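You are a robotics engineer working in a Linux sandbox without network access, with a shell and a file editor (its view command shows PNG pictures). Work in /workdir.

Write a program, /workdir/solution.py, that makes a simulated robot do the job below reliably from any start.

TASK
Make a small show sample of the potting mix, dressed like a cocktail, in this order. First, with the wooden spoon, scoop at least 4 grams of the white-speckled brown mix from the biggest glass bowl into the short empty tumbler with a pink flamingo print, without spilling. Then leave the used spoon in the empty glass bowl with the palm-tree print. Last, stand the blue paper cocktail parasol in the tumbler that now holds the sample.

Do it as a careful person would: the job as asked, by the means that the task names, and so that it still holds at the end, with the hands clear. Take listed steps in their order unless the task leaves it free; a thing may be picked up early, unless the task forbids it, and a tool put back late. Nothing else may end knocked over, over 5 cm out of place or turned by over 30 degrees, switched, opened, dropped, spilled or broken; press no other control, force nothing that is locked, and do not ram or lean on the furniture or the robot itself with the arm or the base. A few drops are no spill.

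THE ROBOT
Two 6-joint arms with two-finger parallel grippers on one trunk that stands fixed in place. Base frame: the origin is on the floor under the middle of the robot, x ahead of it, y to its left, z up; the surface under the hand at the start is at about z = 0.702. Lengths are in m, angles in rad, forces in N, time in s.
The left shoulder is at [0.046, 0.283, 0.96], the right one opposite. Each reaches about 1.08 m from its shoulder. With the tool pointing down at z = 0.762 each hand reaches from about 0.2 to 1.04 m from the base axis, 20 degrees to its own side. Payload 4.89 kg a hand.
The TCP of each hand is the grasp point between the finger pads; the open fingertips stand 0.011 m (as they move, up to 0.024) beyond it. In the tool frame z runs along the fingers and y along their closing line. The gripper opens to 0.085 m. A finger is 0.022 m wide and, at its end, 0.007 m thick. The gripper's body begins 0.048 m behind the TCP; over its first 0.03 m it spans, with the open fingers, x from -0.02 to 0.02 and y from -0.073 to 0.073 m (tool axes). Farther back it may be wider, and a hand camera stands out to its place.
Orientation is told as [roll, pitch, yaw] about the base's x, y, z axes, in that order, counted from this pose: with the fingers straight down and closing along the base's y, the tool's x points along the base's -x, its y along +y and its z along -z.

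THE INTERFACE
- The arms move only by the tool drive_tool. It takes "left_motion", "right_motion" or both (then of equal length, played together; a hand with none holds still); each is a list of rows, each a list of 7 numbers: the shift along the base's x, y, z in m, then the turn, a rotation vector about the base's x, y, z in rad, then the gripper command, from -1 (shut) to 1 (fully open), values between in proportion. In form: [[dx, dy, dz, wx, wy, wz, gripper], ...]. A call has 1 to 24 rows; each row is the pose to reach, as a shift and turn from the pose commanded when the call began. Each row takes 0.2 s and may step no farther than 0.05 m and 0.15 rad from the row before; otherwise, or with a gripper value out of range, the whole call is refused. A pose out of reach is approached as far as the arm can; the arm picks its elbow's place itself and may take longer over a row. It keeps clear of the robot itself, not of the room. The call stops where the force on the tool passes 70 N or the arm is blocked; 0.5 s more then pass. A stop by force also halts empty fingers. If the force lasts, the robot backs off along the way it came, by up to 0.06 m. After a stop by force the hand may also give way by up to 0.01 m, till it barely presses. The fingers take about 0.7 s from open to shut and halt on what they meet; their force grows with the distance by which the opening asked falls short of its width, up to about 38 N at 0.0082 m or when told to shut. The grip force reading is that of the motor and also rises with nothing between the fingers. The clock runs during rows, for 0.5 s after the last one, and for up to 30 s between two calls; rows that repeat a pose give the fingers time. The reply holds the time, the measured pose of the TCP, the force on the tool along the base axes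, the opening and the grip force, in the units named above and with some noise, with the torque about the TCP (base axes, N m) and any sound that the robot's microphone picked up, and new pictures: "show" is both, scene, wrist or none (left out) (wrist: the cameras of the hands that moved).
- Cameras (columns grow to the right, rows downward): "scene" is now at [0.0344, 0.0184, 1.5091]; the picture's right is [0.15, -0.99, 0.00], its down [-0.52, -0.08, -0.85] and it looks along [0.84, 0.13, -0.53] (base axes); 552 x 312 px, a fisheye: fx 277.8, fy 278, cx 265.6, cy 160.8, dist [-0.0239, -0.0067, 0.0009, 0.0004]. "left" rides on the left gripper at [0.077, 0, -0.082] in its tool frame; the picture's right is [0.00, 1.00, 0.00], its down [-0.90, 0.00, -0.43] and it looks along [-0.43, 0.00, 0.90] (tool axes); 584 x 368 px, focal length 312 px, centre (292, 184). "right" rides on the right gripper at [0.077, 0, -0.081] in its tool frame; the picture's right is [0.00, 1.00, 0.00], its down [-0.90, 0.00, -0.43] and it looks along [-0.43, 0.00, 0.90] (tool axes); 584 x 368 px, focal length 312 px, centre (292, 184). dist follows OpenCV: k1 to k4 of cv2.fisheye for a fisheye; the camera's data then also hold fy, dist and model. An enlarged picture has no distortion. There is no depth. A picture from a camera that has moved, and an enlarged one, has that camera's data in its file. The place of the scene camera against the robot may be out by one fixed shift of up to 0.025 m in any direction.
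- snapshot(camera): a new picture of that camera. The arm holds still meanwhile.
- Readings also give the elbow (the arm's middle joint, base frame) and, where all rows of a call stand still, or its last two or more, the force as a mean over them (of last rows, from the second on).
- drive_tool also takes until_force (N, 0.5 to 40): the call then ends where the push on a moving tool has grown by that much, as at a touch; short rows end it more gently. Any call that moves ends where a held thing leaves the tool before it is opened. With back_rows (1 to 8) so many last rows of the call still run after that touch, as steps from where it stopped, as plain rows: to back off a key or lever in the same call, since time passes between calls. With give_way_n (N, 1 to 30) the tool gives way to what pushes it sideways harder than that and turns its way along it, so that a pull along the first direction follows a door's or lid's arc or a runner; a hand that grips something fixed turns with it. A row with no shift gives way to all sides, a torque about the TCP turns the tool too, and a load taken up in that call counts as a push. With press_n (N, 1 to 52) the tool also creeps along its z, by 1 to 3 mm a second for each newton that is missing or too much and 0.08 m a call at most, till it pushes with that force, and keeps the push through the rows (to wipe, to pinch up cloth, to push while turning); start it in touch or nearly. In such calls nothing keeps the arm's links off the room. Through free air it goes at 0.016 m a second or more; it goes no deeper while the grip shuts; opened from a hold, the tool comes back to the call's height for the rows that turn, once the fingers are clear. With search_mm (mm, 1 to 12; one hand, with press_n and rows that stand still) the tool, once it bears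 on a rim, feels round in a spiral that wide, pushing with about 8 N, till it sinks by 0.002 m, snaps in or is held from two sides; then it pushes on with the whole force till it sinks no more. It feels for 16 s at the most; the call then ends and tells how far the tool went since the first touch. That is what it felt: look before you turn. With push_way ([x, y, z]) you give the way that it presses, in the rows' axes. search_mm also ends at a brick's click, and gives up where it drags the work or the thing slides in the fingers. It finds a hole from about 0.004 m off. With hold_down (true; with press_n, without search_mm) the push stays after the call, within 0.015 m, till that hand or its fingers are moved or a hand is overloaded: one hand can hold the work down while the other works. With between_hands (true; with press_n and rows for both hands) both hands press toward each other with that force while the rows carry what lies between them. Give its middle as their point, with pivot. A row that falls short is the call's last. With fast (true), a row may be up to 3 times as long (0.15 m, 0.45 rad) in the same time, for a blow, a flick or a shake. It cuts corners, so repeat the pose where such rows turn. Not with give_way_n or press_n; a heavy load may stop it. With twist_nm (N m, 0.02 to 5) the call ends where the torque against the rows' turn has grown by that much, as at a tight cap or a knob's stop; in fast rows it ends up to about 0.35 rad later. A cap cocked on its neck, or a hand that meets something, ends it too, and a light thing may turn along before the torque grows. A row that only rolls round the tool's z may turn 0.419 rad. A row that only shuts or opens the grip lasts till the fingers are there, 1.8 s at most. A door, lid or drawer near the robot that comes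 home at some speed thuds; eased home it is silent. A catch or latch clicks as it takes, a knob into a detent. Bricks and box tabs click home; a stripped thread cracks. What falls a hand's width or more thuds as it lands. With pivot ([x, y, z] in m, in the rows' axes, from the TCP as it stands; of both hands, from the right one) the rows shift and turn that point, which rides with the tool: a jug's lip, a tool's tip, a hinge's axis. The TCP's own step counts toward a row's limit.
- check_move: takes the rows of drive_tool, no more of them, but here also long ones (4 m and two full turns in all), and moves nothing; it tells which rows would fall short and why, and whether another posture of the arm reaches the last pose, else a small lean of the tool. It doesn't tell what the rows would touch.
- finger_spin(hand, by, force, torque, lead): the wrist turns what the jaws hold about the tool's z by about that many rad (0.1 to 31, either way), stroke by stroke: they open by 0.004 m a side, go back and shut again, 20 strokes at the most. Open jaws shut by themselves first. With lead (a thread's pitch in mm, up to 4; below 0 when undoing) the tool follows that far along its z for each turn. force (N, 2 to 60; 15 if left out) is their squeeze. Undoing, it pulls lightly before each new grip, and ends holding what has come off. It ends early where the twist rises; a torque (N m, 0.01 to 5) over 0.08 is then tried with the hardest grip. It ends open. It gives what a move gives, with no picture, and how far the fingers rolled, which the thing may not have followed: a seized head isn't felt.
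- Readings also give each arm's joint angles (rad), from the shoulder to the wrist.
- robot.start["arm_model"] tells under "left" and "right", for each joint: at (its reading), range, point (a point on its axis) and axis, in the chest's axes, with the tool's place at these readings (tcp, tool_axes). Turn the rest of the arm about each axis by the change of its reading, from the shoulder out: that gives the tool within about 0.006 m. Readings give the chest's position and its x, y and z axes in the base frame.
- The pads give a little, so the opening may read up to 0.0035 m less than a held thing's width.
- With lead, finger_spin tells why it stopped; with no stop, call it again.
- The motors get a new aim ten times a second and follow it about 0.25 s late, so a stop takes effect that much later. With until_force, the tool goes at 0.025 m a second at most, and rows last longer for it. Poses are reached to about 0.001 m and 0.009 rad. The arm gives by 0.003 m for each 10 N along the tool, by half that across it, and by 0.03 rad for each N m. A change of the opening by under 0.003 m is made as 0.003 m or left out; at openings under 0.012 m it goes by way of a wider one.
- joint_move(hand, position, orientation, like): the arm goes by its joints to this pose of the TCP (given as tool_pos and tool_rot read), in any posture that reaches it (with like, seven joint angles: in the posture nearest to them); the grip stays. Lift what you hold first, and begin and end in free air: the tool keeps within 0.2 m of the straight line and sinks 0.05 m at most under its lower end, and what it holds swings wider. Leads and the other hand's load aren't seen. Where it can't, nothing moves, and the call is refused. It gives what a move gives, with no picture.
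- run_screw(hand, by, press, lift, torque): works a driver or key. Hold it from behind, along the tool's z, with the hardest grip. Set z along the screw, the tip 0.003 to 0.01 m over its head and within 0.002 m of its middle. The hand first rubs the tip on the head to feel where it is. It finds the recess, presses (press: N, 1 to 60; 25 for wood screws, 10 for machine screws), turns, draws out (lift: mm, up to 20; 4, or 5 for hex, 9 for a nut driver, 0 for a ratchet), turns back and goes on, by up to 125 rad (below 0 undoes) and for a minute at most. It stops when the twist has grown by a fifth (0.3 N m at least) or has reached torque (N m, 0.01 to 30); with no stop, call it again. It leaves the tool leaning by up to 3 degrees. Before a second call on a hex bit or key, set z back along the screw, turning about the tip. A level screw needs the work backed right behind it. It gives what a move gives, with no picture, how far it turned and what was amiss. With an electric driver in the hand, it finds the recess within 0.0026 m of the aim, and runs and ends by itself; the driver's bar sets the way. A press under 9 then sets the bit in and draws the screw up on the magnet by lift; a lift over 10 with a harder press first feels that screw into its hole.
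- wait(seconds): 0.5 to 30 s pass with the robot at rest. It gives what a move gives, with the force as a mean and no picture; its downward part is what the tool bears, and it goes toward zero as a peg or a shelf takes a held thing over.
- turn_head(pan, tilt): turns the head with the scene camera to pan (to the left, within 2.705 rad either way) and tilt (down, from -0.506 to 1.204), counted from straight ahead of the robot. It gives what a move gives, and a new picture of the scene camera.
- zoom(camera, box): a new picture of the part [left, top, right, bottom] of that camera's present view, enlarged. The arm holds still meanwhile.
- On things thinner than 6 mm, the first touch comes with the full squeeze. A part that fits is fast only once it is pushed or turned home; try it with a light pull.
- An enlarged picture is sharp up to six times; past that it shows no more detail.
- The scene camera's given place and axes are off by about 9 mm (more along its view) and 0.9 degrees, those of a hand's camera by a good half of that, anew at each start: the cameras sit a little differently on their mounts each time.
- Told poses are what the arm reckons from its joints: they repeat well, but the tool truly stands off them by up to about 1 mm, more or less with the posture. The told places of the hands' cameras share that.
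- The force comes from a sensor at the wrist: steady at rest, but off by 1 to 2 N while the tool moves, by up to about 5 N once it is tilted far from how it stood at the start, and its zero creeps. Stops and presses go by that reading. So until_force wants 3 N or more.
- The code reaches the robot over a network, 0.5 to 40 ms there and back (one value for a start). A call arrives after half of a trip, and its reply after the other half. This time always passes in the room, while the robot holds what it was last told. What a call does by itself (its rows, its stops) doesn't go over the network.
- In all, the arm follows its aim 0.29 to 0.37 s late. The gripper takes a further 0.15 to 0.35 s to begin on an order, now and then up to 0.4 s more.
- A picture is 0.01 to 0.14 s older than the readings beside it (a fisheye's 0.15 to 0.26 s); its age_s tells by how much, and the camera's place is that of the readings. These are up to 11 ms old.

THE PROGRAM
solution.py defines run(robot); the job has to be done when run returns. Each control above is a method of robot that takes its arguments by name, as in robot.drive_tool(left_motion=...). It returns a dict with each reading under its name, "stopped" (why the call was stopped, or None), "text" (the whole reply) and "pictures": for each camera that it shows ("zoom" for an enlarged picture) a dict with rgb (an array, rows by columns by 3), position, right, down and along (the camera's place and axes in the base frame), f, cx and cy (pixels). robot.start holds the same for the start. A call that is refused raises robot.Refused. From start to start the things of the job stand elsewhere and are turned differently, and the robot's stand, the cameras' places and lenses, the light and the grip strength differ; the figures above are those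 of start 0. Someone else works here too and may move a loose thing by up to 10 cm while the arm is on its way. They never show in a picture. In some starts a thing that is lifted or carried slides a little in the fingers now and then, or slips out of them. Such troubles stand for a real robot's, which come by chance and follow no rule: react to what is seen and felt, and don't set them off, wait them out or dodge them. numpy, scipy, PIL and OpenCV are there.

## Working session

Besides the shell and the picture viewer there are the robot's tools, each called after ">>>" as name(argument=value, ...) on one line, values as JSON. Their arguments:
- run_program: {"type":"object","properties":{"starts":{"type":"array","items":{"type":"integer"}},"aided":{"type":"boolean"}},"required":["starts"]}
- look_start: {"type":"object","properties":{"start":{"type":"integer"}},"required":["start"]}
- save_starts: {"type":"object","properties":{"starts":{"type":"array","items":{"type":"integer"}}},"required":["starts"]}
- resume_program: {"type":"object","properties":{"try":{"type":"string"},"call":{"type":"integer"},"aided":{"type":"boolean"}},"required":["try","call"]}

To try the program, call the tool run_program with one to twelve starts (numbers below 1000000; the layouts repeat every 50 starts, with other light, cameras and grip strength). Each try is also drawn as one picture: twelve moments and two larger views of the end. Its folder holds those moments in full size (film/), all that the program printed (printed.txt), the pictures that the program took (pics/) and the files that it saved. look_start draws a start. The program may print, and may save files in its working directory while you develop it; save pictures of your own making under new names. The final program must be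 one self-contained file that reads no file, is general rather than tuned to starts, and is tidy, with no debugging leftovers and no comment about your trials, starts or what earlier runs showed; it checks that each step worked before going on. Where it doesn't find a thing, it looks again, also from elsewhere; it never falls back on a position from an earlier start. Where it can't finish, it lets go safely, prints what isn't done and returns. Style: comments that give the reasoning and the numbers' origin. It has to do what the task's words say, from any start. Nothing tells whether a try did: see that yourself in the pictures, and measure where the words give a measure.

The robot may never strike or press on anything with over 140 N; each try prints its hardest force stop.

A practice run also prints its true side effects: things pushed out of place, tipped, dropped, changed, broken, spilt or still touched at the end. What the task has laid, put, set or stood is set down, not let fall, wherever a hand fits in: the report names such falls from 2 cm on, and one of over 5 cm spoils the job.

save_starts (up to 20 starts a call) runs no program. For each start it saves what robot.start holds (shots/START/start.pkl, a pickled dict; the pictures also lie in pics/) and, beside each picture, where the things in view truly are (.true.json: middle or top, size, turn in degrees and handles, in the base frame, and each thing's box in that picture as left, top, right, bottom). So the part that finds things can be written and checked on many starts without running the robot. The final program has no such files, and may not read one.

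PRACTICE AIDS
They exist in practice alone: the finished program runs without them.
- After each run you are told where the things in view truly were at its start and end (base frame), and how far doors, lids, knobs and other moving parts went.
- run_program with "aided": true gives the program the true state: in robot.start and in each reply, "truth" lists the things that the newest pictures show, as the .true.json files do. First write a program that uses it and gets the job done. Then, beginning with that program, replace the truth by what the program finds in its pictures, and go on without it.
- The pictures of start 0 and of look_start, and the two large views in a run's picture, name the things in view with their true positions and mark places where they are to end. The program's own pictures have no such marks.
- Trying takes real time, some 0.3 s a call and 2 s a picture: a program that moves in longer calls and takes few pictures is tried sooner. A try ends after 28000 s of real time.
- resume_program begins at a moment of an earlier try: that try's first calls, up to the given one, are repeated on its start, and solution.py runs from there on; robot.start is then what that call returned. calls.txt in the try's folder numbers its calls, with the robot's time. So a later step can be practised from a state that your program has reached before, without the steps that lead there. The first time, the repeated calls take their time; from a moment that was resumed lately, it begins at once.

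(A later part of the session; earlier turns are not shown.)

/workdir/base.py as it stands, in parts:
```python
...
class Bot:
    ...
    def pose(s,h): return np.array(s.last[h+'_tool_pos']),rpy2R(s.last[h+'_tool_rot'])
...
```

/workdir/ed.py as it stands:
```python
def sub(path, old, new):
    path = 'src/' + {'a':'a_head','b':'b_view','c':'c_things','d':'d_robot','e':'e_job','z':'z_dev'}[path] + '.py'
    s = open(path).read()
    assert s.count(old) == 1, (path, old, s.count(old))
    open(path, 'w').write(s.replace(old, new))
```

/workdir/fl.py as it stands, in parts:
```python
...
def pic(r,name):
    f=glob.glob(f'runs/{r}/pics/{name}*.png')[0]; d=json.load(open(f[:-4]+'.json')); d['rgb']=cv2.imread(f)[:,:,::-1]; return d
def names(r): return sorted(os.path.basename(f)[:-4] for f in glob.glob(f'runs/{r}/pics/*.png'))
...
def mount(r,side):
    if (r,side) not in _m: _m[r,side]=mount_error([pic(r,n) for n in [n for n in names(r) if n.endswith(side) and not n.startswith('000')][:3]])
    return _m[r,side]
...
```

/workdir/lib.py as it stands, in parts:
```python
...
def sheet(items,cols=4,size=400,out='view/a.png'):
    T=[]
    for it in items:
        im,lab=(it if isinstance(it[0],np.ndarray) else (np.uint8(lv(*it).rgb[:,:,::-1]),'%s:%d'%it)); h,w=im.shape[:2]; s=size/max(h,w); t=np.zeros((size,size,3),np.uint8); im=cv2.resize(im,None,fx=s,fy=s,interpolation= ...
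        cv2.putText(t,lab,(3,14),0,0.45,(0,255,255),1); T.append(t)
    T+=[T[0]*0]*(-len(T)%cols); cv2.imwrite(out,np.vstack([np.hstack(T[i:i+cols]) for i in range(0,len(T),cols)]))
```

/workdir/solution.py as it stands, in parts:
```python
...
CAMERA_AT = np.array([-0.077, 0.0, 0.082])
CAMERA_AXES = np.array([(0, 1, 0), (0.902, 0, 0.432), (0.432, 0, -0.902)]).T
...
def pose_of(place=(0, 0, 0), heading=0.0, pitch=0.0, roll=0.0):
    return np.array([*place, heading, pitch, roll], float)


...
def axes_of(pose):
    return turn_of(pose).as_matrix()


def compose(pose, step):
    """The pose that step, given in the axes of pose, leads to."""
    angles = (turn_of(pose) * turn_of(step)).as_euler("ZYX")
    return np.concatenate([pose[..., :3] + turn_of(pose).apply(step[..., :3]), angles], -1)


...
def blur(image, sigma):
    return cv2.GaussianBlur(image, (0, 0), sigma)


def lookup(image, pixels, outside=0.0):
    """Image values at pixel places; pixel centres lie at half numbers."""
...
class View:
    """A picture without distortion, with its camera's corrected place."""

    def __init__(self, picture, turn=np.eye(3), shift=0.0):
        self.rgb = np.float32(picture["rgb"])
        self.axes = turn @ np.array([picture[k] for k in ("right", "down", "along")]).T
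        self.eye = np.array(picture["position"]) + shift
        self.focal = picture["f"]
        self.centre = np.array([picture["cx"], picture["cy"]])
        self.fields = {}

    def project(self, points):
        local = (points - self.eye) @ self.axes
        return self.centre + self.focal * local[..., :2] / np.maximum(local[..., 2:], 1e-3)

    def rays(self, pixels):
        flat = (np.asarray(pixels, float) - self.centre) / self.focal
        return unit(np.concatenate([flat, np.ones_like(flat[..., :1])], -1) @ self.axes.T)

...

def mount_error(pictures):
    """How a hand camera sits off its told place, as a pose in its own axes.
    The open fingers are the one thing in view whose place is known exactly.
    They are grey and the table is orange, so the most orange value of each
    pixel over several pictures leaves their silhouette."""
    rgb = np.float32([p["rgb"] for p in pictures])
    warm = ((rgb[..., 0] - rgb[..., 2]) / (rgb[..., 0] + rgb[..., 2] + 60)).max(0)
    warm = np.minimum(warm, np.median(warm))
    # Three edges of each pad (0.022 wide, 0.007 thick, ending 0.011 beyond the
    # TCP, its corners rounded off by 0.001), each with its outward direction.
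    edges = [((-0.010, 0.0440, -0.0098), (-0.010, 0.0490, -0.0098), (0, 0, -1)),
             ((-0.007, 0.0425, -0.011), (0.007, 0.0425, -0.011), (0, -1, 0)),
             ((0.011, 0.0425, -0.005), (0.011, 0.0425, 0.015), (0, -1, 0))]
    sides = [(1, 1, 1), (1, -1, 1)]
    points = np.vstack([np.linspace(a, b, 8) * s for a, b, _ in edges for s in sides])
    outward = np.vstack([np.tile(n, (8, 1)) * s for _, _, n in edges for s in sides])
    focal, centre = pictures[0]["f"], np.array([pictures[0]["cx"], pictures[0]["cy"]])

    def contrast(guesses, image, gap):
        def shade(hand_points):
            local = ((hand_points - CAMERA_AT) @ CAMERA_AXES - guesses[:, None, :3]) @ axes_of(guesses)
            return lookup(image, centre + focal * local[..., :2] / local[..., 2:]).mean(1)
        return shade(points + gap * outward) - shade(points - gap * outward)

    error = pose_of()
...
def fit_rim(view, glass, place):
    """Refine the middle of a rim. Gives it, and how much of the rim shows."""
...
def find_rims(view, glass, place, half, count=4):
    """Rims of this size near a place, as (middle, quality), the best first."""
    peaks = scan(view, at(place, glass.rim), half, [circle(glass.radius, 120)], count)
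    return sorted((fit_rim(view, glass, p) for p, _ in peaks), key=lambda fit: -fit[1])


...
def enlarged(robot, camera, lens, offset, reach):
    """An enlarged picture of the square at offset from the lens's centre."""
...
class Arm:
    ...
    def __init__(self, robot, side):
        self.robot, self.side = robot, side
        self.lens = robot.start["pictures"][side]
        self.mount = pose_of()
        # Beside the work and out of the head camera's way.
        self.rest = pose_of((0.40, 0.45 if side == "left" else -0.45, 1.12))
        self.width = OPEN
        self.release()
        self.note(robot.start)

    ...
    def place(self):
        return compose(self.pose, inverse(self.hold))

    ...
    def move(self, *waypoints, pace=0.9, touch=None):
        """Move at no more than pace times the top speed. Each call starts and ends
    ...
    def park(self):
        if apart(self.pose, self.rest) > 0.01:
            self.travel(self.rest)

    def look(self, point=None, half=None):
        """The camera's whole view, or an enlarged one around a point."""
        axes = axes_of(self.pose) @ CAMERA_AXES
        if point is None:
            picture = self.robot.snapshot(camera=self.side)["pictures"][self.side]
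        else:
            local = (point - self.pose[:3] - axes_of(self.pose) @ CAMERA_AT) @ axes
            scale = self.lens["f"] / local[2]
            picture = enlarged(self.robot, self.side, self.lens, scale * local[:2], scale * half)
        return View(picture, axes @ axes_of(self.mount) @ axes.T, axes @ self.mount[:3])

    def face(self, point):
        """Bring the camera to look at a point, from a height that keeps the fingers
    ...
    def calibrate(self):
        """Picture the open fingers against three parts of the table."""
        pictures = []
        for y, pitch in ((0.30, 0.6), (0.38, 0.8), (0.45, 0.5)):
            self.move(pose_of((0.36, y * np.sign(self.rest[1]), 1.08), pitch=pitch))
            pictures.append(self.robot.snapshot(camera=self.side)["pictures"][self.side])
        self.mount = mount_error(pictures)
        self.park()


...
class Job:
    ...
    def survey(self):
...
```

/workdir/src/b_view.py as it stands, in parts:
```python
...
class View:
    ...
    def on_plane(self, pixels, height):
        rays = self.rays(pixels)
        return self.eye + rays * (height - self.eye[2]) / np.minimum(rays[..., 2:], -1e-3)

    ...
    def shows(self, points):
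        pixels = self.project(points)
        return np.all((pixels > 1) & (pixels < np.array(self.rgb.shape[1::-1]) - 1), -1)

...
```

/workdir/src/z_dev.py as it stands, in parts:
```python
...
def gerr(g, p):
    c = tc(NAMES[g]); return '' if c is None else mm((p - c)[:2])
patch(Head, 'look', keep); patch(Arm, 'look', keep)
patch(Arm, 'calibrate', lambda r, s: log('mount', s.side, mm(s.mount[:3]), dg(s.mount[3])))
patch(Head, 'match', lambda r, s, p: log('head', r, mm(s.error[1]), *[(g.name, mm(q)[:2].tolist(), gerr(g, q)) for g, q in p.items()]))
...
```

```bash
cd /workdir && cat fl.py lib.py loads.py mk.sh ed.py rep.py; ls runs | tail -30
```

```text
exec(open('loads.py').read().split("if __name__")[0])
import json,os
def pic(r,name):
    f=glob.glob(f'runs/{r}/pics/{name}*.png')[0]; d=json.load(open(f[:-4]+'.json')); d['rgb']=cv2.imread(f)[:,:,::-1]; return d
def names(r): return sorted(os.path.basename(f)[:-4] for f in glob.glob(f'runs/{r}/pics/*.png'))
_m={}
def mount(r,side):
    if (r,side) not in _m: _m[r,side]=mount_error([pic(r,n) for n in [n for n in names(r) if n.endswith(side) and not n.startswith('000')][:3]])
    return _m[r,side]
def fv(r,name,side=None):
    n=[k for k in names(r) if k.startswith(name)][0]; p=pic(r,n); side=side or n[4:]
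    if side in('left','right'):
        ax=np.array([p[k] for k in('right','down','along')]).T; m=mount(r,side)
        return View(p,ax@axes_of(m)@ax.T,ax@m[:3])
    return View(p)
import glob,pickle,time,sys
exec(''.join(open(f).read() for f in sorted(glob.glob('/workdir/src/[a-y]_*.py'))))
from mont import mont
def ld(r,n): return pickle.load(open(f'/workdir/runs/{r}/{n}.pkl','rb'))
def tru(p,name):
    ts=[t for t in (p.get('truth') or []) if t['name']==name]
    return min(ts,key=lambda t:t['centre'][0]) if ts else None
TN,MN,BN,SN,PN='flamingo tumbler','medium palm-print bowl','big palm-print bowl','wooden spoon','paper cocktail parasol'
def hview(p,err,hand=None):
    if hand is None: ax=np.array([p[k] for k in('right','down','along')]).T
    else: ax=axes_of(hpose(p,hand))@CAMERA_AXES
    return View(p,ax@axes_of(err)@ax.T,ax@err[:3])
def hpose(p,h): return np.r_[p['last'][h+'_tool_pos'],p['last'][h+'_tool_rot'][::-1]]
def tspoon(t):
    c,h=np.array(t['centre']),np.array(t['handles'][0]); return c,h
def draw(v,P,im=None,col=(0,255,0),s=1):
    im=cv2.resize(np.uint8(v.rgb[:,:,::-1]),None,fx=s,fy=s,interpolation=cv2.INTER_CUBIC) if im is None else im
    for u in v.project(np.asarray(P).reshape(-1,3))*s:
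        if np.abs(u).max()<5000: cv2.circle(im,(int(u[0]),int(u[1])),1,col,-1)
    return im
def wrap(a): return (a+np.pi)%(2*np.pi)-np.pi
np.set_printoptions(suppress=True,linewidth=200,precision=3)
def lv(r,n):
    p=pickle.load(open(sorted(glob.glob(f'/workdir/runs/{r}*/v{n:03d}.pkl'),key=len)[0],'rb')); v=View.__new__(View)
    v.rgb=np.float32(p['rgb']); v.axes=p['axes']; v.eye=p['eye']; v.focal=p['focal']; v.centre=p['centre']; v.fields={}; v.p=p; return v
mm=lambda x:np.round(np.array(x)*1000,1)
def sheet(items,cols=4,size=400,out='view/a.png'):
    T=[]
    for it in items:
        im,lab=(it if isinstance(it[0],np.ndarray) else (np.uint8(lv(*it).rgb[:,:,::-1]),'%s:%d'%it)); h,w=im.shape[:2]; s=size/max(h,w); t=np.zeros((size,size,3),np.uint8); im=cv2.resize(im,None,fx=s,fy=s,interpolation=cv2.INTER_AREA); t[:im.shape[0],:im.shape[1]]=im[:size,:size]
        cv2.putText(t,lab,(3,14),0,0.45,(0,255,255),1); T.append(t)
    T+=[T[0]*0]*(-len(T)%cols); cv2.imwrite(out,np.vstack([np.hstack(T[i:i+cols]) for i in range(0,len(T),cols)]))
exec(open('lib.py').read())
import re,sys
def crop(v,pt,half,size=300):
    c=v.project(pt); r=half*v.pixels_per_m(pt)
    M=np.array([[size/2/r,0,size/2-c[0]*size/2/r],[0,size/2/r,size/2-c[1]*size/2/r]])
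    return cv2.warpAffine(np.uint8(v.rgb[:,:,::-1]),M,(size,size),flags=cv2.INTER_CUBIC)
if __name__=='__main__':
  items=[]
  for f in sorted(glob.glob('runs/%s_*/log.txt'%sys.argv[1])):
    r=f.split('/')[1]
    for n in [int(m) for m in re.findall(r'scooped (\d+)',open(f).read())][:int(sys.argv[2])]:
        for k in (0,2):
            v=lv(r,n+k); sp=compose(v.p['right'],inverse(v.p['hold']))
            items.append((crop(v,spoon_point(sp,0.035),0.065),f'{r[4:]} {n+k}'))
  sheet(items,cols=4,size=300)
#!/bin/sh
# ./mk.sh  -> dev build ; ./mk.sh final -> final build
if [ "$1" = final ]; then cat src/[a-y]_*.py > solution.py; else cat src/*_*.py > solution.py; fi
python3 -c "import ast;ast.parse(open('solution.py').read())" && wc -l solution.py
def sub(path, old, new):
    path = 'src/' + {'a':'a_head','b':'b_view','c':'c_things','d':'d_robot','e':'e_job','z':'z_dev'}[path] + '.py'
    s = open(path).read()
    assert s.count(old) == 1, (path, old, s.count(old))
    open(path, 'w').write(s.replace(old, new))
exec(open('loads.py').read().split("if __name__")[0])
items=[]
for f in sorted(glob.glob('runs/%s_*/log.txt'%sys.argv[1])):
    r=f.split('/')[1]; L=open(f).read().split('\n'); print('==',r)
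    for l in L:
        if 'stirrer' in l or 'straw' in l: continue
        if 'wooden spoon' in l and 'lay_spoon' in l and max(abs(int(x)) for x in re.search(r'\[(.*?)\]',l)[1].split())<13: continue
        if 'stop:' in l and 'force' in l and 'grip_spoon' in l: continue
        if re.search('MOVED|stop:|text:|False|None|Trace|Error',l) or re.search(r'track \d+ [a-z ]+ [1-9]',l): print('  ',re.sub(' +',' ',l)[:150])
    hs=[l for l in L if re.search(r'^ *[\d.]+ +(hold|grip True|laid|spoon) ',l) and 'err' in l]
    E=np.array([[int(x) for x in re.search(r'err c \[(.*?)\]',l)[1].split(',')] for l in hs]) if hs else np.zeros((1,3))
    print('   err range',E.min(0),E.max(0),[re.sub(' +',' ',l)[:62] for l in L if 'canopy' in l][-1:])
    for m in re.finditer(r'count (\d+) ([\d.]+)',open(f).read()):
        v=lv(r,int(m[1])); items.append((crop(v,at(v.p['places']['tumbler'],0.73),0.06,260),f'{r[9:]}: {m[2]}'))
sheet(items,cols=6,size=260)
045_start66
045_start69
046_start101
046_start102
046_start103
046_start104
046_start105
046_start109
046_start110
046_start113
047_start105
048_start105
049_start113
050_start113
051_start113
052_start113
053_start113
054_start113
055_start102
056_start102
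057_start20
057_start21
057_start22
057_start23
057_start24
057_start25
057_start26
057_start27
057_start28
057_start29
```

```bash
cd /workdir && cat t18.py; ls runs/057_start27 runs/057_start27/film; cat runs/057_start27/printed.txt; tail -30 runs/057_start27/calls.txt | cut -c1-220
```

```text
exec(open('fl.py').read())
from scipy.optimize import minimize
def analyse(r,side,truth):
    N=[n for n in names(r) if n.endswith(side) and not n.startswith('000')]
    cal=[pic(r,n) for n in N[:3]]; P=[pic(r,n) for n in N[3:12]]
    res=[]
    for k in (0.94,0.96,0.98,1.0,1.02):
        m=mount_error([dict(p,f=p['f']*k) for p in cal])
        V=[]
        for p in P:
            ax=np.array([p[a] for a in('right','down','along')]).T; V.append((View(dict(p,f=p['f']*k)),ax,np.array(p['position'])))
        def sc(x):
            e=m+np.r_[0,0,0,0,x]; e[:3]+=0.105*np.array([-x[0],x[1],0]); t=[]
            for v,ax,eye in V:
                v.axes=ax@axes_of(e); v.eye=eye+ax@e[:3]
                for g,c in truth:
                    pts,tan=circle(g.radius*0.992); pts=pts+at(c,g.rim)
                    if v.shows(pts).mean()>0.9: t.append(v.edges(pts,tan,0.0025).mean())
            return np.mean(t)
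        best=max((sc(np.array([a,b])),a,b) for a in deg(np.arange(-1.2,1.3,0.2)) for b in deg(np.arange(-1.2,1.3,0.2)))
        res.append('%.2f: z%+.0f q%.2f'%(k,m[2]*1000,best[0]))
    print(r,side,' | '.join(res),flush=True)
analyse('057_start29','right',[(TUMBLER,(.305,.066)),(EMPTY,(.675,-.075)),(BIG,(.9,-.005))])
for r in ('045_start69','044_start10','046_start102','046_start104'):
    t=lv(r,7).p['truth']; analyse(r,'right',[(g,t[n]['centre']) for g,n in ((TUMBLER,TN),(EMPTY,MN),(BIG,BN))])
runs/057_start27:
calls.txt
film
film.png
pics
printed.txt
solution.py

runs/057_start27/film:
00_0s.png
01_8s.png
02_14s.png
03_29s.png
04_41s.png
05_46s.png
06_59s.png
07_66s.png
08_76s.png
09_87s.png
10_94s.png
11_104s.png
Stopped: the right arm stopped short (out of reach). Not done: scoop the sample into the tumbler; leave the spoon in the empty bowl; stand the parasol in the tumbler
78 74.4 s drive_tool
79 74.4 s check_move
80 76.4 s drive_tool
81 76.4 s snapshot
82 76.9 s check_move
83 78.3 s drive_tool
84 78.3 s snapshot
85 78.6 s check_move
86 78.6 s check_move
87 80.6 s drive_tool
88 80.6 s zoom
89 81.8 s drive_tool
90 81.8 s zoom
91 82.9 s drive_tool
92 82.9 s zoom
93 84.1 s drive_tool
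94 84.1 s zoom
95 85.2 s drive_tool
96 85.2 s zoom
97 87.2 s drive_tool
98 87.2 s zoom
99 89.3 s drive_tool
100 91.0 s drive_tool
101 91.0 s zoom
102 93.5 s drive_tool
103 93.5 s zoom
104 95.0 s drive_tool
105 97.7 s drive_tool
106 101.1 s drive_tool
107 103.5 s drive_tool
```

View /workdir/runs/057_start27/film.png

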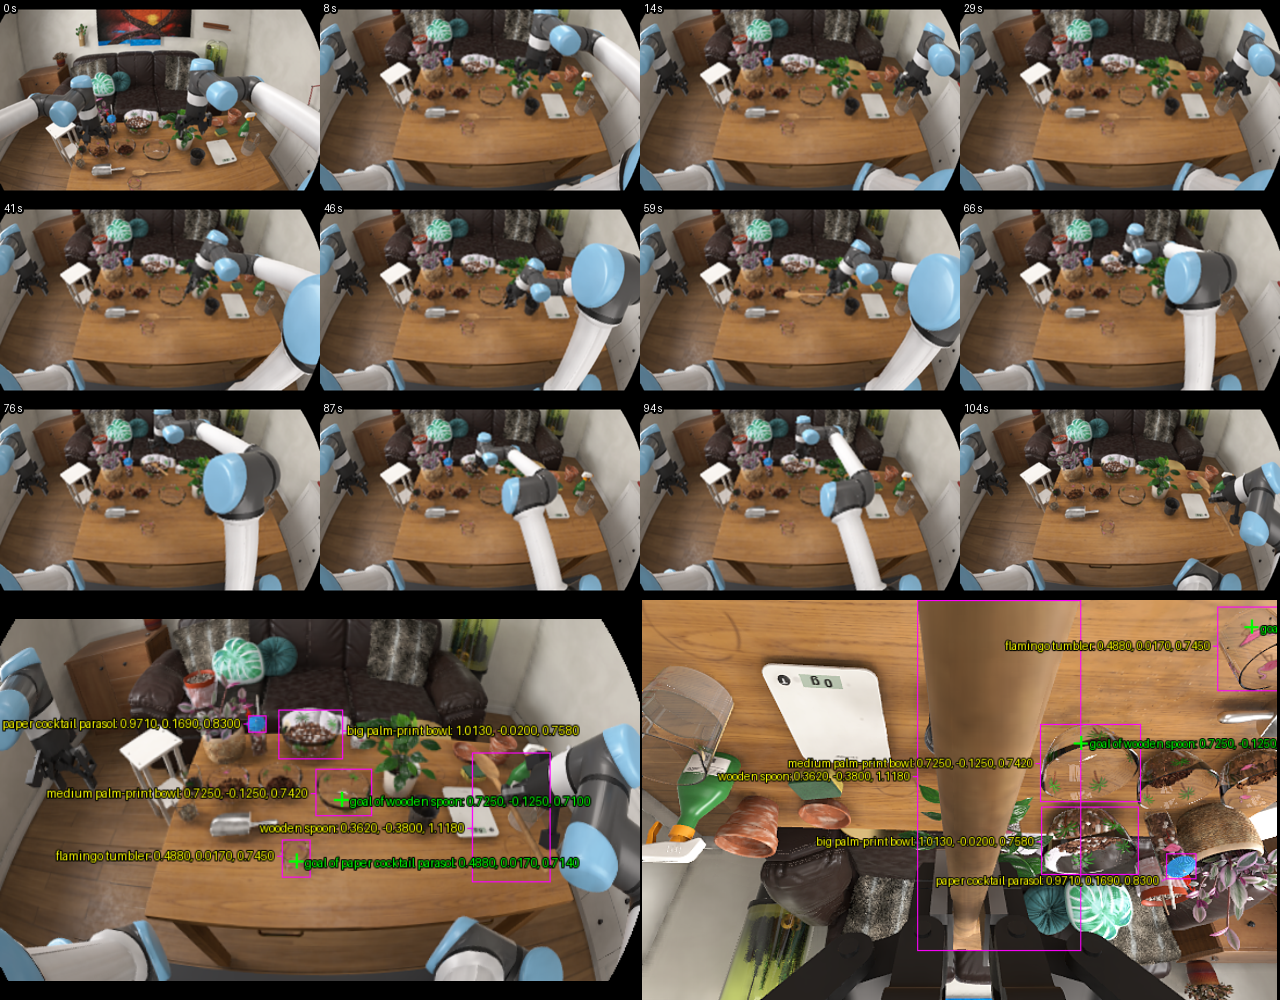

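```bash
cd /workdir && ls runs | sed 's/_start.*//' | uniq -c | tail -22 | tr '\n' ' '; cat kin.py | head -40; cat > t20.py <<'E'
exec(open('fl.py').read())
items=[]
for r in ('057_start29','057_start25'):
  for side in ('left','right'):
    N=[n for n in names(r) if n.endswith(side) and not n.startswith('000')][:3]
    for n in N: items.append((pic(r,n)['rgb'][:,:,::-1].copy(),r[4:]+n))
sheet(items,cols=3,size=400)
im=cv2.imread('view/a.png'); cv2.imwrite('view/a.png',np.vstack([im[i*400:i*400+252] for i in range(4)]))
E
python3 t20.py
```

```text
      1 036       1 037       1 038       1 039       1 040       1 041       1 042       1 043      10 044       8 045       8 046       1 047       1 048       1 049       1 050       1 051       1 052       1 053       1 054       1 055       1 056      10 057 import numpy as np,pickle
from scipy.spatial.transform import Rotation as Rot
from base import *
M=pickle.load(open('shots/0/start.pkl','rb'))['arm_model']
CH=np.array([0,0,0.96]); J=[0,1,3,4,5,6]
def fk(h,q):
    m=M[h]; R=np.eye(3); t=np.zeros(3); pts=[];ax=[]
    for k,j in enumerate(J):
        a=unit(m['axis'][j]); p=np.array(m['point'][j])
        pts.append(R@p+t+CH); ax.append(R@a)
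        Rj=Rot.from_rotvec(a*(q[k]-m['at'][j])).as_matrix()
        t=t+R@(p-Rj@p); R=R@Rj
    return R@np.array(m['tcp'])+t+CH, R@np.array(m['tool_axes']).T, np.array(pts),np.array(ax)
def ik(h,p,R,q=None):
    m=M[h]; lo,hi=np.array(m['range'])[J].T
    q=np.array(m['at'])[J] if q is None else q.copy()
    for it in range(100):
        p0,Ra,pts,ax=fk(h,q)
        e=np.r_[p-p0,0.3*Rot.from_matrix(R@Ra.T).as_rotvec()]
        if np.linalg.norm(e)<1e-4: break
        Jm=np.vstack([np.cross(ax,p0-pts).T,0.3*ax.T])
        dq=Jm.T@np.linalg.solve(Jm@Jm.T+1e-4*np.eye(6),e)
        q=np.clip(q+dq*min(1,0.25/np.abs(dq).max()),lo,hi)
    return q,np.linalg.norm(e)
def Rz(a): return Rot.from_euler('z',a).as_matrix()
def Ry(a): return Rot.from_euler('y',a).as_matrix()
def Rx(a): return Rot.from_euler('x',a).as_matrix()
def tool(tip,h,th,L,a):
    S=Rz(h)@Ry(th); R=S@Ry(-a)@R0
    return np.array(tip)-S[:,0]*L-R[:,2]*0.015,R
if __name__=='__main__':
    d=np.radians
    for B in [(0.95,-0.006),(0.95,-0.106),(0.85,-0.106)]:
      for L,a in [(0.16,30),(0.2,20),(0.2,30),(0.24,15),(0.24,20),(0.24,30)]:
        for h in [0,15,30]:
            u=np.array([np.cos(d(h)),np.sin(d(h)),0]); out=[]
            for r,z,th in [(-0.04,0.84,45),(-0.04,0.77,45),(-0.0,0.74,38),(0.05,0.74,27),(0.08,0.77,18),(0.08,0.84,0)]:
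                p,R=tool(np.array([*B,z])+u*r,d(h),d(th),L,d(a)); q,e=ik('right',p,R)
                out.append('%.2f'%q[2] if e<1e-3 else 'X%.0f'%(e*1000))
            print(B,L,a,h,out)
```

View /workdir/view/a.png

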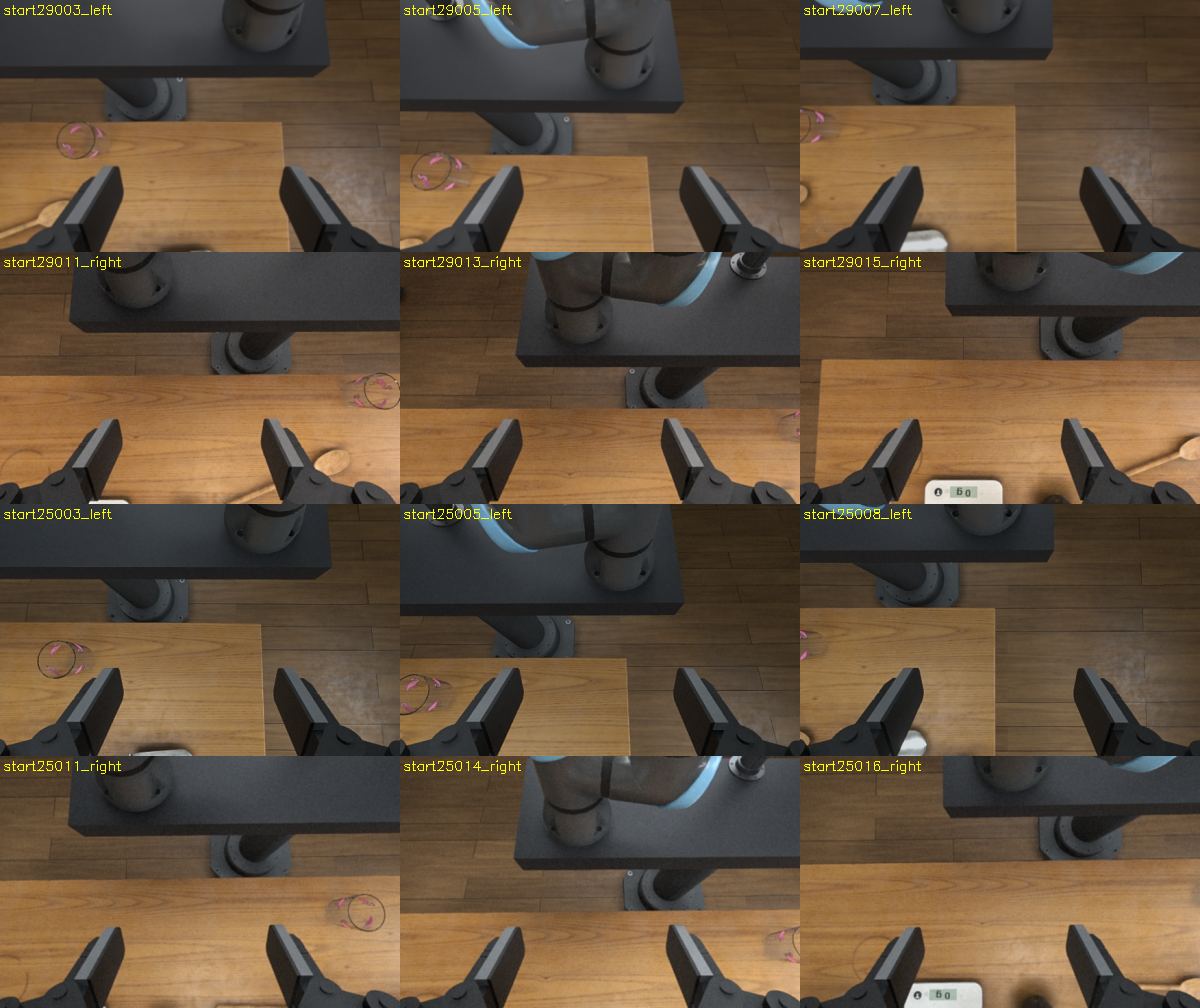

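```bash
cd /workdir && cp -r src src_bak5 && python3 - <<'E'
from ed import sub
sub('b','''    """A picture without distortion, with its camera's corrected place."""

    def __init__(self, picture, turn=np.eye(3), shift=0.0):''','''    """A picture without distortion, with its camera's errors taken out."""

    def __init__(self, picture, turn=np.eye(3), shift=0.0, scale=1.0):''')
sub('b','''        self.focal = picture["f"]
''','''        self.focal = picture["f"] * scale
''')
sub('b','''def mount_error(pictures):''','''def focal_error(pictures):
    """The true focal length over the told one, which can be several % out. Between
    two pictures from one spot, things shift by it times the camera's known turn."""
    greys = [np.log(np.float32(p["rgb"]).mean(2) + 12) for p in pictures]
    details = [np.tanh((blur(grey, 1.5) - blur(grey, 5)) / 0.05) for grey in greys]
    pixels = np.dstack(np.indices(greys[0].shape)[::-1]) + 0.5

    def likeness(scale):
        first, second = (View(p, scale=scale) for p in pictures)
        return np.mean(details[0] * lookup(details[1], second.project(first.eye + first.rays(pixels))))

    return max(np.arange(0.88, 1.12, 0.003), key=likeness)


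def mount_error(pictures, scale):''')
sub('b','''pictures[0]["f"], np.array''','''pictures[0]["f"] * scale, np.array''')
sub('d','''        self.mount = pose_of()
''','''        self.mount, self.scale = pose_of(), 1.0  # its camera's errors
''')
sub('d','''    def look(self, point=None, half=None):
        """The camera's whole view, or an enlarged one around a point."""
        axes = axes_of(self.pose) @ CAMERA_AXES
        if point is None:
            picture = self.robot.snapshot(camera=self.side)["pictures"][self.side]
        else:
            local = (point - self.pose[:3] - axes_of(self.pose) @ CAMERA_AT) @ axes
            scale = self.lens["f"] / local[2]
            picture = enlarged(self.robot, self.side, self.lens, scale * local[:2], scale * half)
        return View(picture, axes @ axes_of(self.mount) @ axes.T, axes @ self.mount[:3])
''','''    def snapshot(self):
        return self.robot.snapshot(camera=self.side)["pictures"][self.side]

    def look(self, point=None, half=None):
        """The camera's whole view, or an enlarged one around a point."""
        axes = axes_of(self.pose) @ CAMERA_AXES
        if point is None:
            picture = self.snapshot()
        else:
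            local = (point - self.pose[:3] - axes_of(self.pose) @ CAMERA_AT) @ axes
            size = self.lens["f"] / local[2]
            picture = enlarged(self.robot, self.side, self.lens, size * local[:2], size * half)
        return View(picture, axes @ axes_of(self.mount) @ axes.T, axes @ self.mount[:3], self.scale)
''')
sub('d','''        """Picture the open fingers against three parts of the table."""
        pictures = []
        for y, pitch in ((0.30, 0.6), (0.38, 0.8), (0.45, 0.5)):
            self.move(pose_of((0.36, y * np.sign(self.rest[1]), 1.08), pitch=pitch))
            pictures.append(self.robot.snapshot(camera=self.side)["pictures"][self.side])
        self.mount = mount_error(pictures)
        self.park()
''','''        """Turn the camera on the spot while it faces the room. Then picture the
        open fingers against three parts of the table."""
        def pictures(poses):
            return [self.snapshot() for pose in poses if self.move(pose)]

        side = np.sign(self.rest[1])
        cameras = [pose_of((0.55, 0.3 * side, 1.15), heading * side, -0.65) for heading in (-0.5, 0)]
        self.scale = focal_error(pictures(compose(camera, pose_of(-CAMERA_AT)) for camera in cameras))
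        hands = [pose_of((0.36, y * side, 1.08), pitch=pitch) for y, pitch in ((0.3, 0.6), (0.38, 0.8), (0.45, 0.5))]
        self.mount = mount_error(pictures(hands), self.scale)
        self.park()
''')
sub('z',"log('mount', s.side, mm","log('mount', s.side, '%.3f' % s.scale, mm")
E
./mk.sh && cat >> solution.py <<'E'
def _run(robot):
    j=Job(robot); j.survey()
    for g,p in j.places.items():
        for a in (j.right,j.left):
            if a.face(p):
                v=a.look(); q,s=find_rims(v,g,p,0.05)[0]
                rs=max((fit_rim(v,g._replace(radius=g.radius*k),q)[1],k) for k in np.arange(0.94,1.061,0.005))
                print(a.side[0],g.name[:3],gerr(g,q),'q%.2f r%.3f'%(s,rs[1]),end='; ')
            a.park()
    print(j.left.scale,mm(j.left.mount[:3]),j.right.scale,mm(j.right.mount[:3]))
E
```

```text
1478 solution.py
```

>>> run_program(starts=[29,69,10,25], aided=true)

```text
start 29: the program ran to its end; ended at 103 s after 62 calls; force stops 0; side effects: none; picture: runs/058_start29/film.png
truly, at the start (base frame, m): wooden spoon middle [0.493, -0.104, 0.71], turned 110.0 degrees; big palm-print bowl middle [0.9, -0.005, 0.758], turned -90.0 degrees; flamingo tumbler middle [0.305, 0.066, 0.745], turned -140.0 degrees; medium palm-print bowl middle [0.675, -0.075, 0.742], turned -85.0 degrees; paper cocktail parasol middle [0.921, 0.22, 0.83], turned -85.0 degrees; small nursery pot middle [0.595, -0.32, 0.744], turned -90.0 degrees; flour scoop middle [0.565, 0.23, 0.723], turned -86.0 degrees; small flamingo bowl middle [0.71, 0.295, 0.738], turned -35.0 degrees; potted climbing plant middle [0.79, -0.27, 0.815], turned -90.0 degrees; plain glass tumbler middle [0.615, 0.425, 0.745], turned -20.0 degrees; small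 palm-print bowl middle [0.725, 0.125, 0.738], turned -70.0 degrees; palm-print tumbler middle [0.74, 0.435, 0.745], turned 0.0 degrees; flamingo stirrer middle [0.938, 0.229, 0.808], turned -89.0 degrees
truly, at the end (base frame, m): wooden spoon middle [0.493, -0.104, 0.71], turned 110.0 degrees; big palm-print bowl middle [0.9, -0.005, 0.758], turned -90.0 degrees; flamingo tumbler middle [0.305, 0.066, 0.745], turned -140.0 degrees; medium palm-print bowl middle [0.675, -0.075, 0.742], turned -85.0 degrees; paper cocktail parasol middle [0.921, 0.22, 0.83], turned -85.0 degrees; plain glass tumbler middle [0.615, 0.425, 0.745], turned -20.0 degrees; small nursery pot middle [0.595, -0.32, 0.744], turned -90.0 degrees; kitchen scale tare button middle [0.549, -0.58, 0.721], slid to -0.0 (shut 0.0, open 0.002)
truly, parts that move: kitchen scale tare button slides from 0 (shut) to 2 (open) mm: -0 at the start, -0 to -0 on the way, -0 at the end; left table drawer slides from 0 (shut) to 300 (open) mm: 0 at the start, 0 to 0 on the way, 0 at the end
r tum [ 3 -1] q0.52 r0.975; l tum [ 2 -1] q0.48 r0.985; r emp [ 4 -1] q0.53 r0.975; l emp [ 2 -1] q0.58 r0.985; r big [4 0] q0.46 r0.975; l big [ 2 -1] q0.49 r0.985; 1.0 [-1  1  6] 0.9670000000000001 [ 5 -2 -5]

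start 69: the program ran to its end; ended at 98 s after 62 calls; force stops 0; side effects: none; picture: runs/058_start69/film.png
truly, at the start (base frame, m): wooden spoon middle [0.495, -0.165, 0.71], turned 88.0 degrees; big palm-print bowl middle [0.85, -0.106, 0.758], turned -90.0 degrees; flamingo tumbler middle [0.308, -0.058, 0.745], turned -37.0 degrees; medium palm-print bowl middle [0.625, -0.175, 0.742], turned -85.0 degrees; paper cocktail parasol middle [0.871, 0.119, 0.83], turned -85.0 degrees; potted climbing plant middle [0.74, -0.37, 0.815], turned -90.0 degrees; flour scoop middle [0.515, 0.13, 0.723], turned -86.0 degrees; small nursery pot middle [0.545, -0.42, 0.744], turned -90.0 degrees; small flamingo bowl middle [0.66, 0.195, 0.738], turned -35.0 degrees; small palm-print bowl middle [0.675, 0.025, 0.738], turned -70.0 degrees; plain glass tumbler middle [0.565, 0.325, 0.745], turned -20.0 degrees; palm-print tumbler middle [0.69, 0.335, 0.745], turned 0.0 degrees; kitchen scale middle [0.585, -0.625, 0.711], turned -90.0 degrees; tall flamingo glass middle [0.879, 0.12, 0.782], turned -90.0 degrees; potted tradescantia middle [0.859, 0.259, 0.863], turned -90.0 degrees
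truly, at the end (base frame, m): wooden spoon middle [0.495, -0.165, 0.71], turned 88.0 degrees; big palm-print bowl middle [0.85, -0.106, 0.758], turned -90.0 degrees; flamingo tumbler middle [0.308, -0.058, 0.745], turned -37.0 degrees; medium palm-print bowl middle [0.625, -0.175, 0.742], turned -85.0 degrees; paper cocktail parasol middle [0.871, 0.119, 0.83], turned -85.0 degrees; small nursery pot middle [0.545, -0.42, 0.744], turned -90.0 degrees; plain glass tumbler middle [0.565, 0.325, 0.745], turned -20.0 degrees
truly, parts that move: left table drawer slides from 0 (shut) to 300 (open) mm: 0 at the start, 0 to 0 on the way, 0 at the end
r tum [2 0] q0.59 r0.990; l tum [1 0] q0.55 r0.995; r emp [2 0] q0.69 r0.990; l emp [ 1 -1] q0.61 r0.980; r big [4 1] q0.57 r0.985; l big [0 0] q0.47 r0.975; 1.0060000000000002 [2 5 3] 0.9730000000000001 [-3 -3 -6]

start 10: the program ran to its end; ended at 100 s after 62 calls; force stops 0; side effects: none; picture: runs/058_start10/film.png
truly, at the start (base frame, m): wooden spoon middle [0.495, -0.115, 0.71], turned 88.0 degrees; big palm-print bowl middle [0.85, -0.056, 0.758], turned -90.0 degrees; flamingo tumbler middle [0.402, 0.018, 0.745], turned -31.0 degrees; medium palm-print bowl middle [0.625, -0.125, 0.742], turned -85.0 degrees; paper cocktail parasol middle [0.871, 0.169, 0.83], turned -85.0 degrees; potted climbing plant middle [0.74, -0.32, 0.815], turned -90.0 degrees; flour scoop middle [0.515, 0.18, 0.723], turned -86.0 degrees; small flamingo bowl middle [0.66, 0.245, 0.738], turned -35.0 degrees; plain glass tumbler middle [0.565, 0.375, 0.745], turned -20.0 degrees; small nursery pot middle [0.545, -0.37, 0.744], turned -90.0 degrees; small palm-print bowl middle [0.675, 0.075,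 0.738], turned -70.0 degrees; palm-print tumbler middle [0.69, 0.385, 0.745], turned 0.0 degrees; flamingo tumbler middle [0.929, -0.21, 0.745], turned -90.0 degrees
truly, at the end (base frame, m): wooden spoon middle [0.495, -0.115, 0.71], turned 88.0 degrees; big palm-print bowl middle [0.85, -0.056, 0.758], turned -90.0 degrees; flamingo tumbler middle [0.402, 0.018, 0.745], turned -31.0 degrees; medium palm-print bowl middle [0.625, -0.125, 0.742], turned -85.0 degrees; paper cocktail parasol middle [0.871, 0.169, 0.83], turned -85.0 degrees; small nursery pot middle [0.545, -0.37, 0.744], turned -90.0 degrees; plain glass tumbler middle [0.565, 0.375, 0.745], turned -20.0 degrees; kitchen scale tare button middle [0.499, -0.63, 0.721], slid to -0.0 (shut 0.0, open 0.002)
truly, parts that move: left table drawer slides from 0 (shut) to 300 (open) mm: 0 at the start, 0 to 0 on the way, 0 at the end; kitchen scale tare button slides from 0 (shut) to 2 (open) mm: -0 at the start, -0 to -0 on the way, -0 at the end
r tum [1 0] q0.54 r0.995; l tum [0 0] q0.55 r0.995; r emp [1 0] q0.67 r0.985; l emp [0 0] q0.60 r0.975; r big [1 0] q0.55 r0.985; l big [-1  0] q0.43 r0.970; 1.0060000000000002 [0 1 3] 0.9790000000000001 [-5  4 -6]

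start 25: the program ran to its end; ended at 99 s after 62 calls; force stops 0; side effects: none; picture: runs/058_start25/film.png
truly, at the start (base frame, m): wooden spoon middle [0.545, -0.115, 0.71], turned 88.0 degrees; big palm-print bowl middle [0.9, -0.056, 0.758], turned -90.0 degrees; flamingo tumbler middle [0.342, 0.027, 0.745], turned 54.0 degrees; medium palm-print bowl middle [0.675, -0.125, 0.742], turned -85.0 degrees; paper cocktail parasol middle [0.921, 0.169, 0.83], turned -85.0 degrees; small flamingo bowl middle [0.71, 0.245, 0.738], turned -35.0 degrees; potted climbing plant middle [0.79, -0.32, 0.815], turned -90.0 degrees; flour scoop middle [0.565, 0.18, 0.723], turned -86.0 degrees; small palm-print bowl middle [0.725, 0.075, 0.738], turned -70.0 degrees; flamingo stirrer middle [0.938, 0.179, 0.808], turned -89.0 degrees; plain glass tumbler middle [0.615, 0.375, 0.745], turned -20.0 degrees; small nursery pot middle [0.595, -0.37, 0.744], turned -90.0 degrees; spotted paper straw middle [0.942, 0.165, 0.825], turned -88.0 degrees; palm-print tumbler middle [0.74, 0.385, 0.745], turned 0.0 degrees; potted tradescantia middle [0.909, 0.308, 0.863], turned -90.0 degrees; tall flamingo glass middle [0.929, 0.17, 0.782], turned -90.0 degrees
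truly, at the end (base frame, m): wooden spoon middle [0.545, -0.115, 0.71], turned 88.0 degrees; big palm-print bowl middle [0.9, -0.056, 0.758], turned -90.0 degrees; flamingo tumbler middle [0.342, 0.027, 0.745], turned 54.0 degrees; medium palm-print bowl middle [0.675, -0.125, 0.742], turned -85.0 degrees; paper cocktail parasol middle [0.921, 0.169, 0.83], turned -85.0 degrees; small nursery pot middle [0.595, -0.37, 0.744], turned -90.0 degrees; plain glass tumbler middle [0.615, 0.375, 0.745], turned -20.0 degrees
truly, parts that move: kitchen scale tare button slides from 0 (shut) to 2 (open) mm: -0 at the start, -0 to -0 on the way, -0 at the end; left table drawer slides from 0 (shut) to 300 (open) mm: 0 at the start, 0 to 0 on the way, 0 at the end
r tum [ 1 -1] q0.51 r1.015; l tum [0 1] q0.57 r0.995; r emp [ 0 -2] q0.62 r1.000; l emp [-1  1] q0.60 r0.985; r big [-1 -1] q0.58 r1.000; l big [-2  2] q0.51 r0.985; 1.0030000000000001 [1 1 1] 0.9850000000000001 [ 3 -3 -4]
```

```bash
cd /workdir && cat runs/058_start29/pics/000_right.json; echo; cat runs/058_start29/pics/000_left.json; echo; cat > t20.py <<'E'
exec(open('fl.py').read())
items=[]
for r in ('058_start29',):
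  for side in ('left','right'):
    N=[n for n in names(r) if n.endswith(side) and not n.startswith('000')][:2]
    for n in N: items.append((pic(r,n)['rgb'][:,:,::-1].copy(),r[4:]+n))
sheet(items,cols=2,size=584)
im=cv2.imread('view/a.png'); cv2.imwrite('view/a.png',np.vstack([im[i*584:i*584+368] for i in range(2)]))
E
python3 t20.py
```

```text
{"position": [0.4631, -0.1686, 1.1512], "right": [0.0008, 1.0, -0.0005], "down": [0.9024, -0.0005, 0.431], "along": [0.431, -0.0008, -0.9024], "f": 311.6, "cx": 292.0, "cy": 184.0, "age_s": 0.021}
{"position": [0.5087, 0.2758, 1.1761], "right": [-0.0013, 1.0, -0.002], "down": [0.9021, 0.0021, 0.4317], "along": [0.4317, -0.0012, -0.9021], "f": 311.6, "cx": 292.0, "cy": 184.0, "age_s": 0.019}
```

View /workdir/view/a.png

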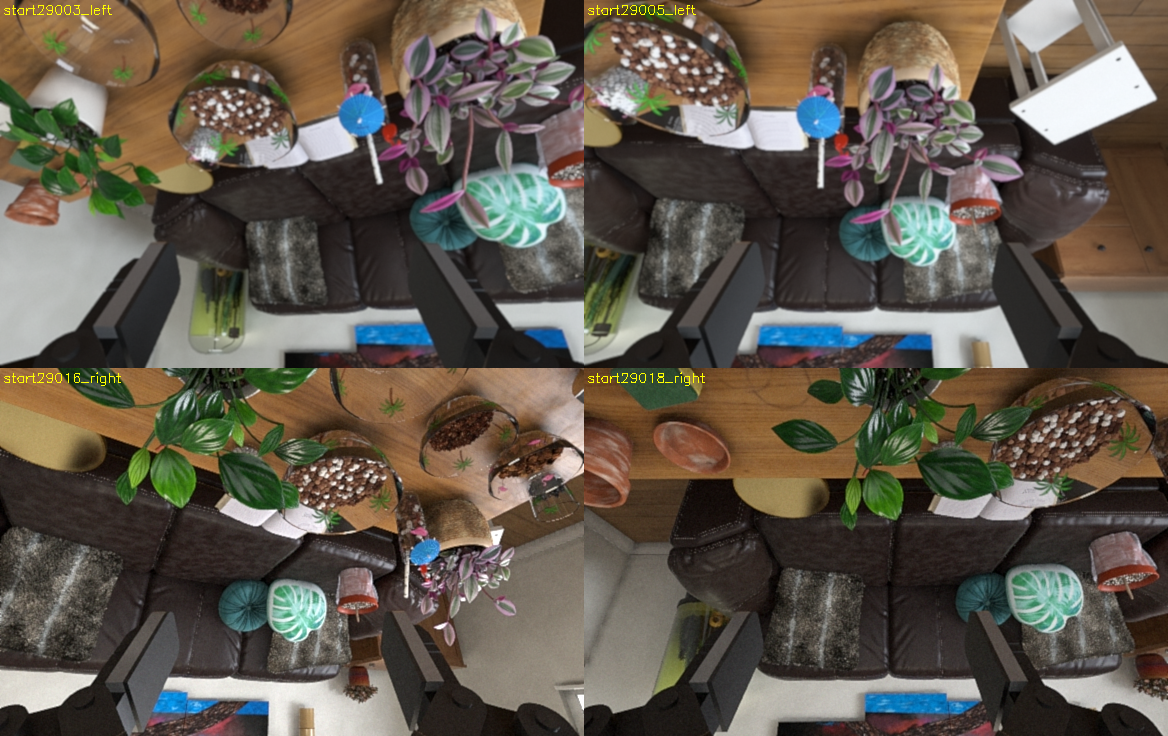

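```bash
cd /workdir && cat > t21.py <<'E'
exec(open('fl.py').read())
def feats(P):
    g=[cv2.cvtColor(np.ascontiguousarray(p['rgb']),cv2.COLOR_RGB2GRAY) for p in P]
    g=[np.uint8(np.clip(128+300*(blur(np.log(x+12.),0.8)-blur(np.log(x+12.),8)),0,255)) for x in g]
    a,b=View(P[0]),View(P[1]); px=np.dstack(np.indices(g[0].shape)[::-1])+0.5
    W=b.project(a.eye+100*a.rays(px)); w=np.uint8(lookup(np.float32(g[1]),W,128.))
    ok=cv2.erode(np.uint8(b.shows(a.eye+100*a.rays(px))),np.ones((25,25)))
    p0=cv2.goodFeaturesToTrack(g[0],600,0.03,7,mask=ok)
    p1,st,er=cv2.calcOpticalFlowPyrLK(g[0],w,p0,None,winSize=(17,17),maxLevel=2)
    pb,st2,_=cv2.calcOpticalFlowPyrLK(w,g[0],p1,None,winSize=(17,17),maxLevel=2)
    k=(st[:,0]>0)&(np.linalg.norm(pb-p0,axis=2)[:,0]<0.3)&(er[:,0]<14)
    p0,p1=p0[k,0]+0.5,p1[k,0]+0.5
    return p0,b.project(a.eye+100*a.rays(p1))
for r in sys.argv[1:]:
  for side in ('left','right'):
    N=[n for n in names(r) if n.endswith(side) and not n.startswith('000')][:2]; P=[pic(r,n) for n in N]
    p0,p1=feats(P); a=View(P[0]); q=a.on_plane(p0,0.72); far=q[:,0]>1.35
    out=[]
    for sel,free in ((far,[0]),(far,[0,1,2,3]),(far,[0,1,2,3,4]),(~far,[0,1,2,3]),(far|True,[0,1,2,3,4,5,6,7])):
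        def res(y):
            x=np.zeros(8); x[free]=y; V=[]
            for p in P:
                ax=np.array([p[k] for k in('right','down','along')]).T; V.append(View(p,ax@Rotation.from_rotvec(x[1:4]).as_matrix()@ax.T,ax@x[5:8],1+x[0]))
            und=lambda u:V[0].centre+(u-V[0].centre)*(1+x[4]*(((u-V[0].centre)/311)**2).sum(1,keepdims=True))
            d=np.where(far,2.0,np.linalg.norm(a.on_plane(p0,0.8)-a.eye,axis=1))[sel,None]
            return np.r_[(V[1].project(V[0].eye+d*V[0].rays(und(p0[sel])))-und(p1[sel])).ravel(),x[5:8]/0.03]
        f=least_squares(res,np.zeros(len(free)),loss='cauchy',f_scale=0.5)
        out.append('n%d k%.3f %s res%.2f'%(sel.sum(),1+f.x[0],np.round(f.x[1:]*1000).astype(int),np.median(abs(f.fun))))
    print(r[4:],side,' | '.join(out))
E
python3 t21.py 058_start29 058_start69 058_start10 058_start25
```

```text
start29 left n106 k0.999 [] res0.16 | n106 k0.998 [  -7 -970  516] res0.14 | n106 k0.998 [   -8 -1094   581     1] res0.15 | n155 k0.999 [  -6 -385  204] res0.13 | n261 k0.998 [  -10 -1069   567     2     0     0     0] res0.14
start29 right n69 k0.983 [] res0.39 | n69 k0.986 [   8 -298  160] res0.16 | n69 k0.987 [   8 -472  250    4] res0.12 | n111 k0.978 [   12 -2076  1079] res0.28 | n180 k0.999 [   11 -1632   853    -3    12     0     0] res0.24
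start69 left n82 k1.006 [] res0.25 | n82 k1.005 [ -11 -679  361] res0.16 | n82 k1.005 [ -1 105 -53   3] res0.17 | n151 k1.008 [  15  940 -495] res0.14 | n233 k1.004 [   6  421 -221    1    3    1    1] res0.12
start69 right n89 k0.985 [] res0.79 | n89 k0.988 [  -6  856 -465] res0.10 | n89 k0.988 [  -5  710 -387    1] res0.09 | n86 k0.996 [  -41  2614 -1446] res0.81 | n175 k0.996 [  12 -477  248   -1    4   -4  -14] res0.19
start10 left n81 k1.003 [] res0.12 | n81 k1.004 [   5 1518 -788] res0.10 | n81 k1.003 [   -5 -1071   558     1] res0.10 | n139 k1.006 [   -2 -1264   659] res0.10 | n220 k1.003 [   3  517 -269    0    2    1    2] res0.10
start10 right n65 k0.991 [] res0.22 | n65 k0.995 [  12 1551 -824] res0.09 | n65 k0.996 [  12 1466 -778    2] res0.09 | n118 k1.004 [   -4 -2667  1442] res0.35 | n183 k1.000 [   3 -562  302   -7    2   -4  -12] res0.26
start25 left n96 k1.002 [] res0.46 | n96 k0.999 [   16 -2433  1251] res0.09 | n96 k0.999 [   15 -2374  1220     0] res0.09 | n89 k1.001 [ -16 1580 -815] res0.10 | n185 k1.000 [ -15 1242 -642    0    1    0   -1] res0.09
start25 right n70 k0.993 [] res1.21 | n70 k0.994 [   5  416 -193] res0.11 | n70 k0.994 [   3  300 -134   -1] res0.10 | n124 k0.985 [  3 149 -58] res0.29 | n194 k0.999 [-2 33 -1 -3  1 -3 -7] res0.18<string>:192: RuntimeWarning: divide by zero encountered in divide
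<string>:193: RuntimeWarning: invalid value encountered in matmul
```

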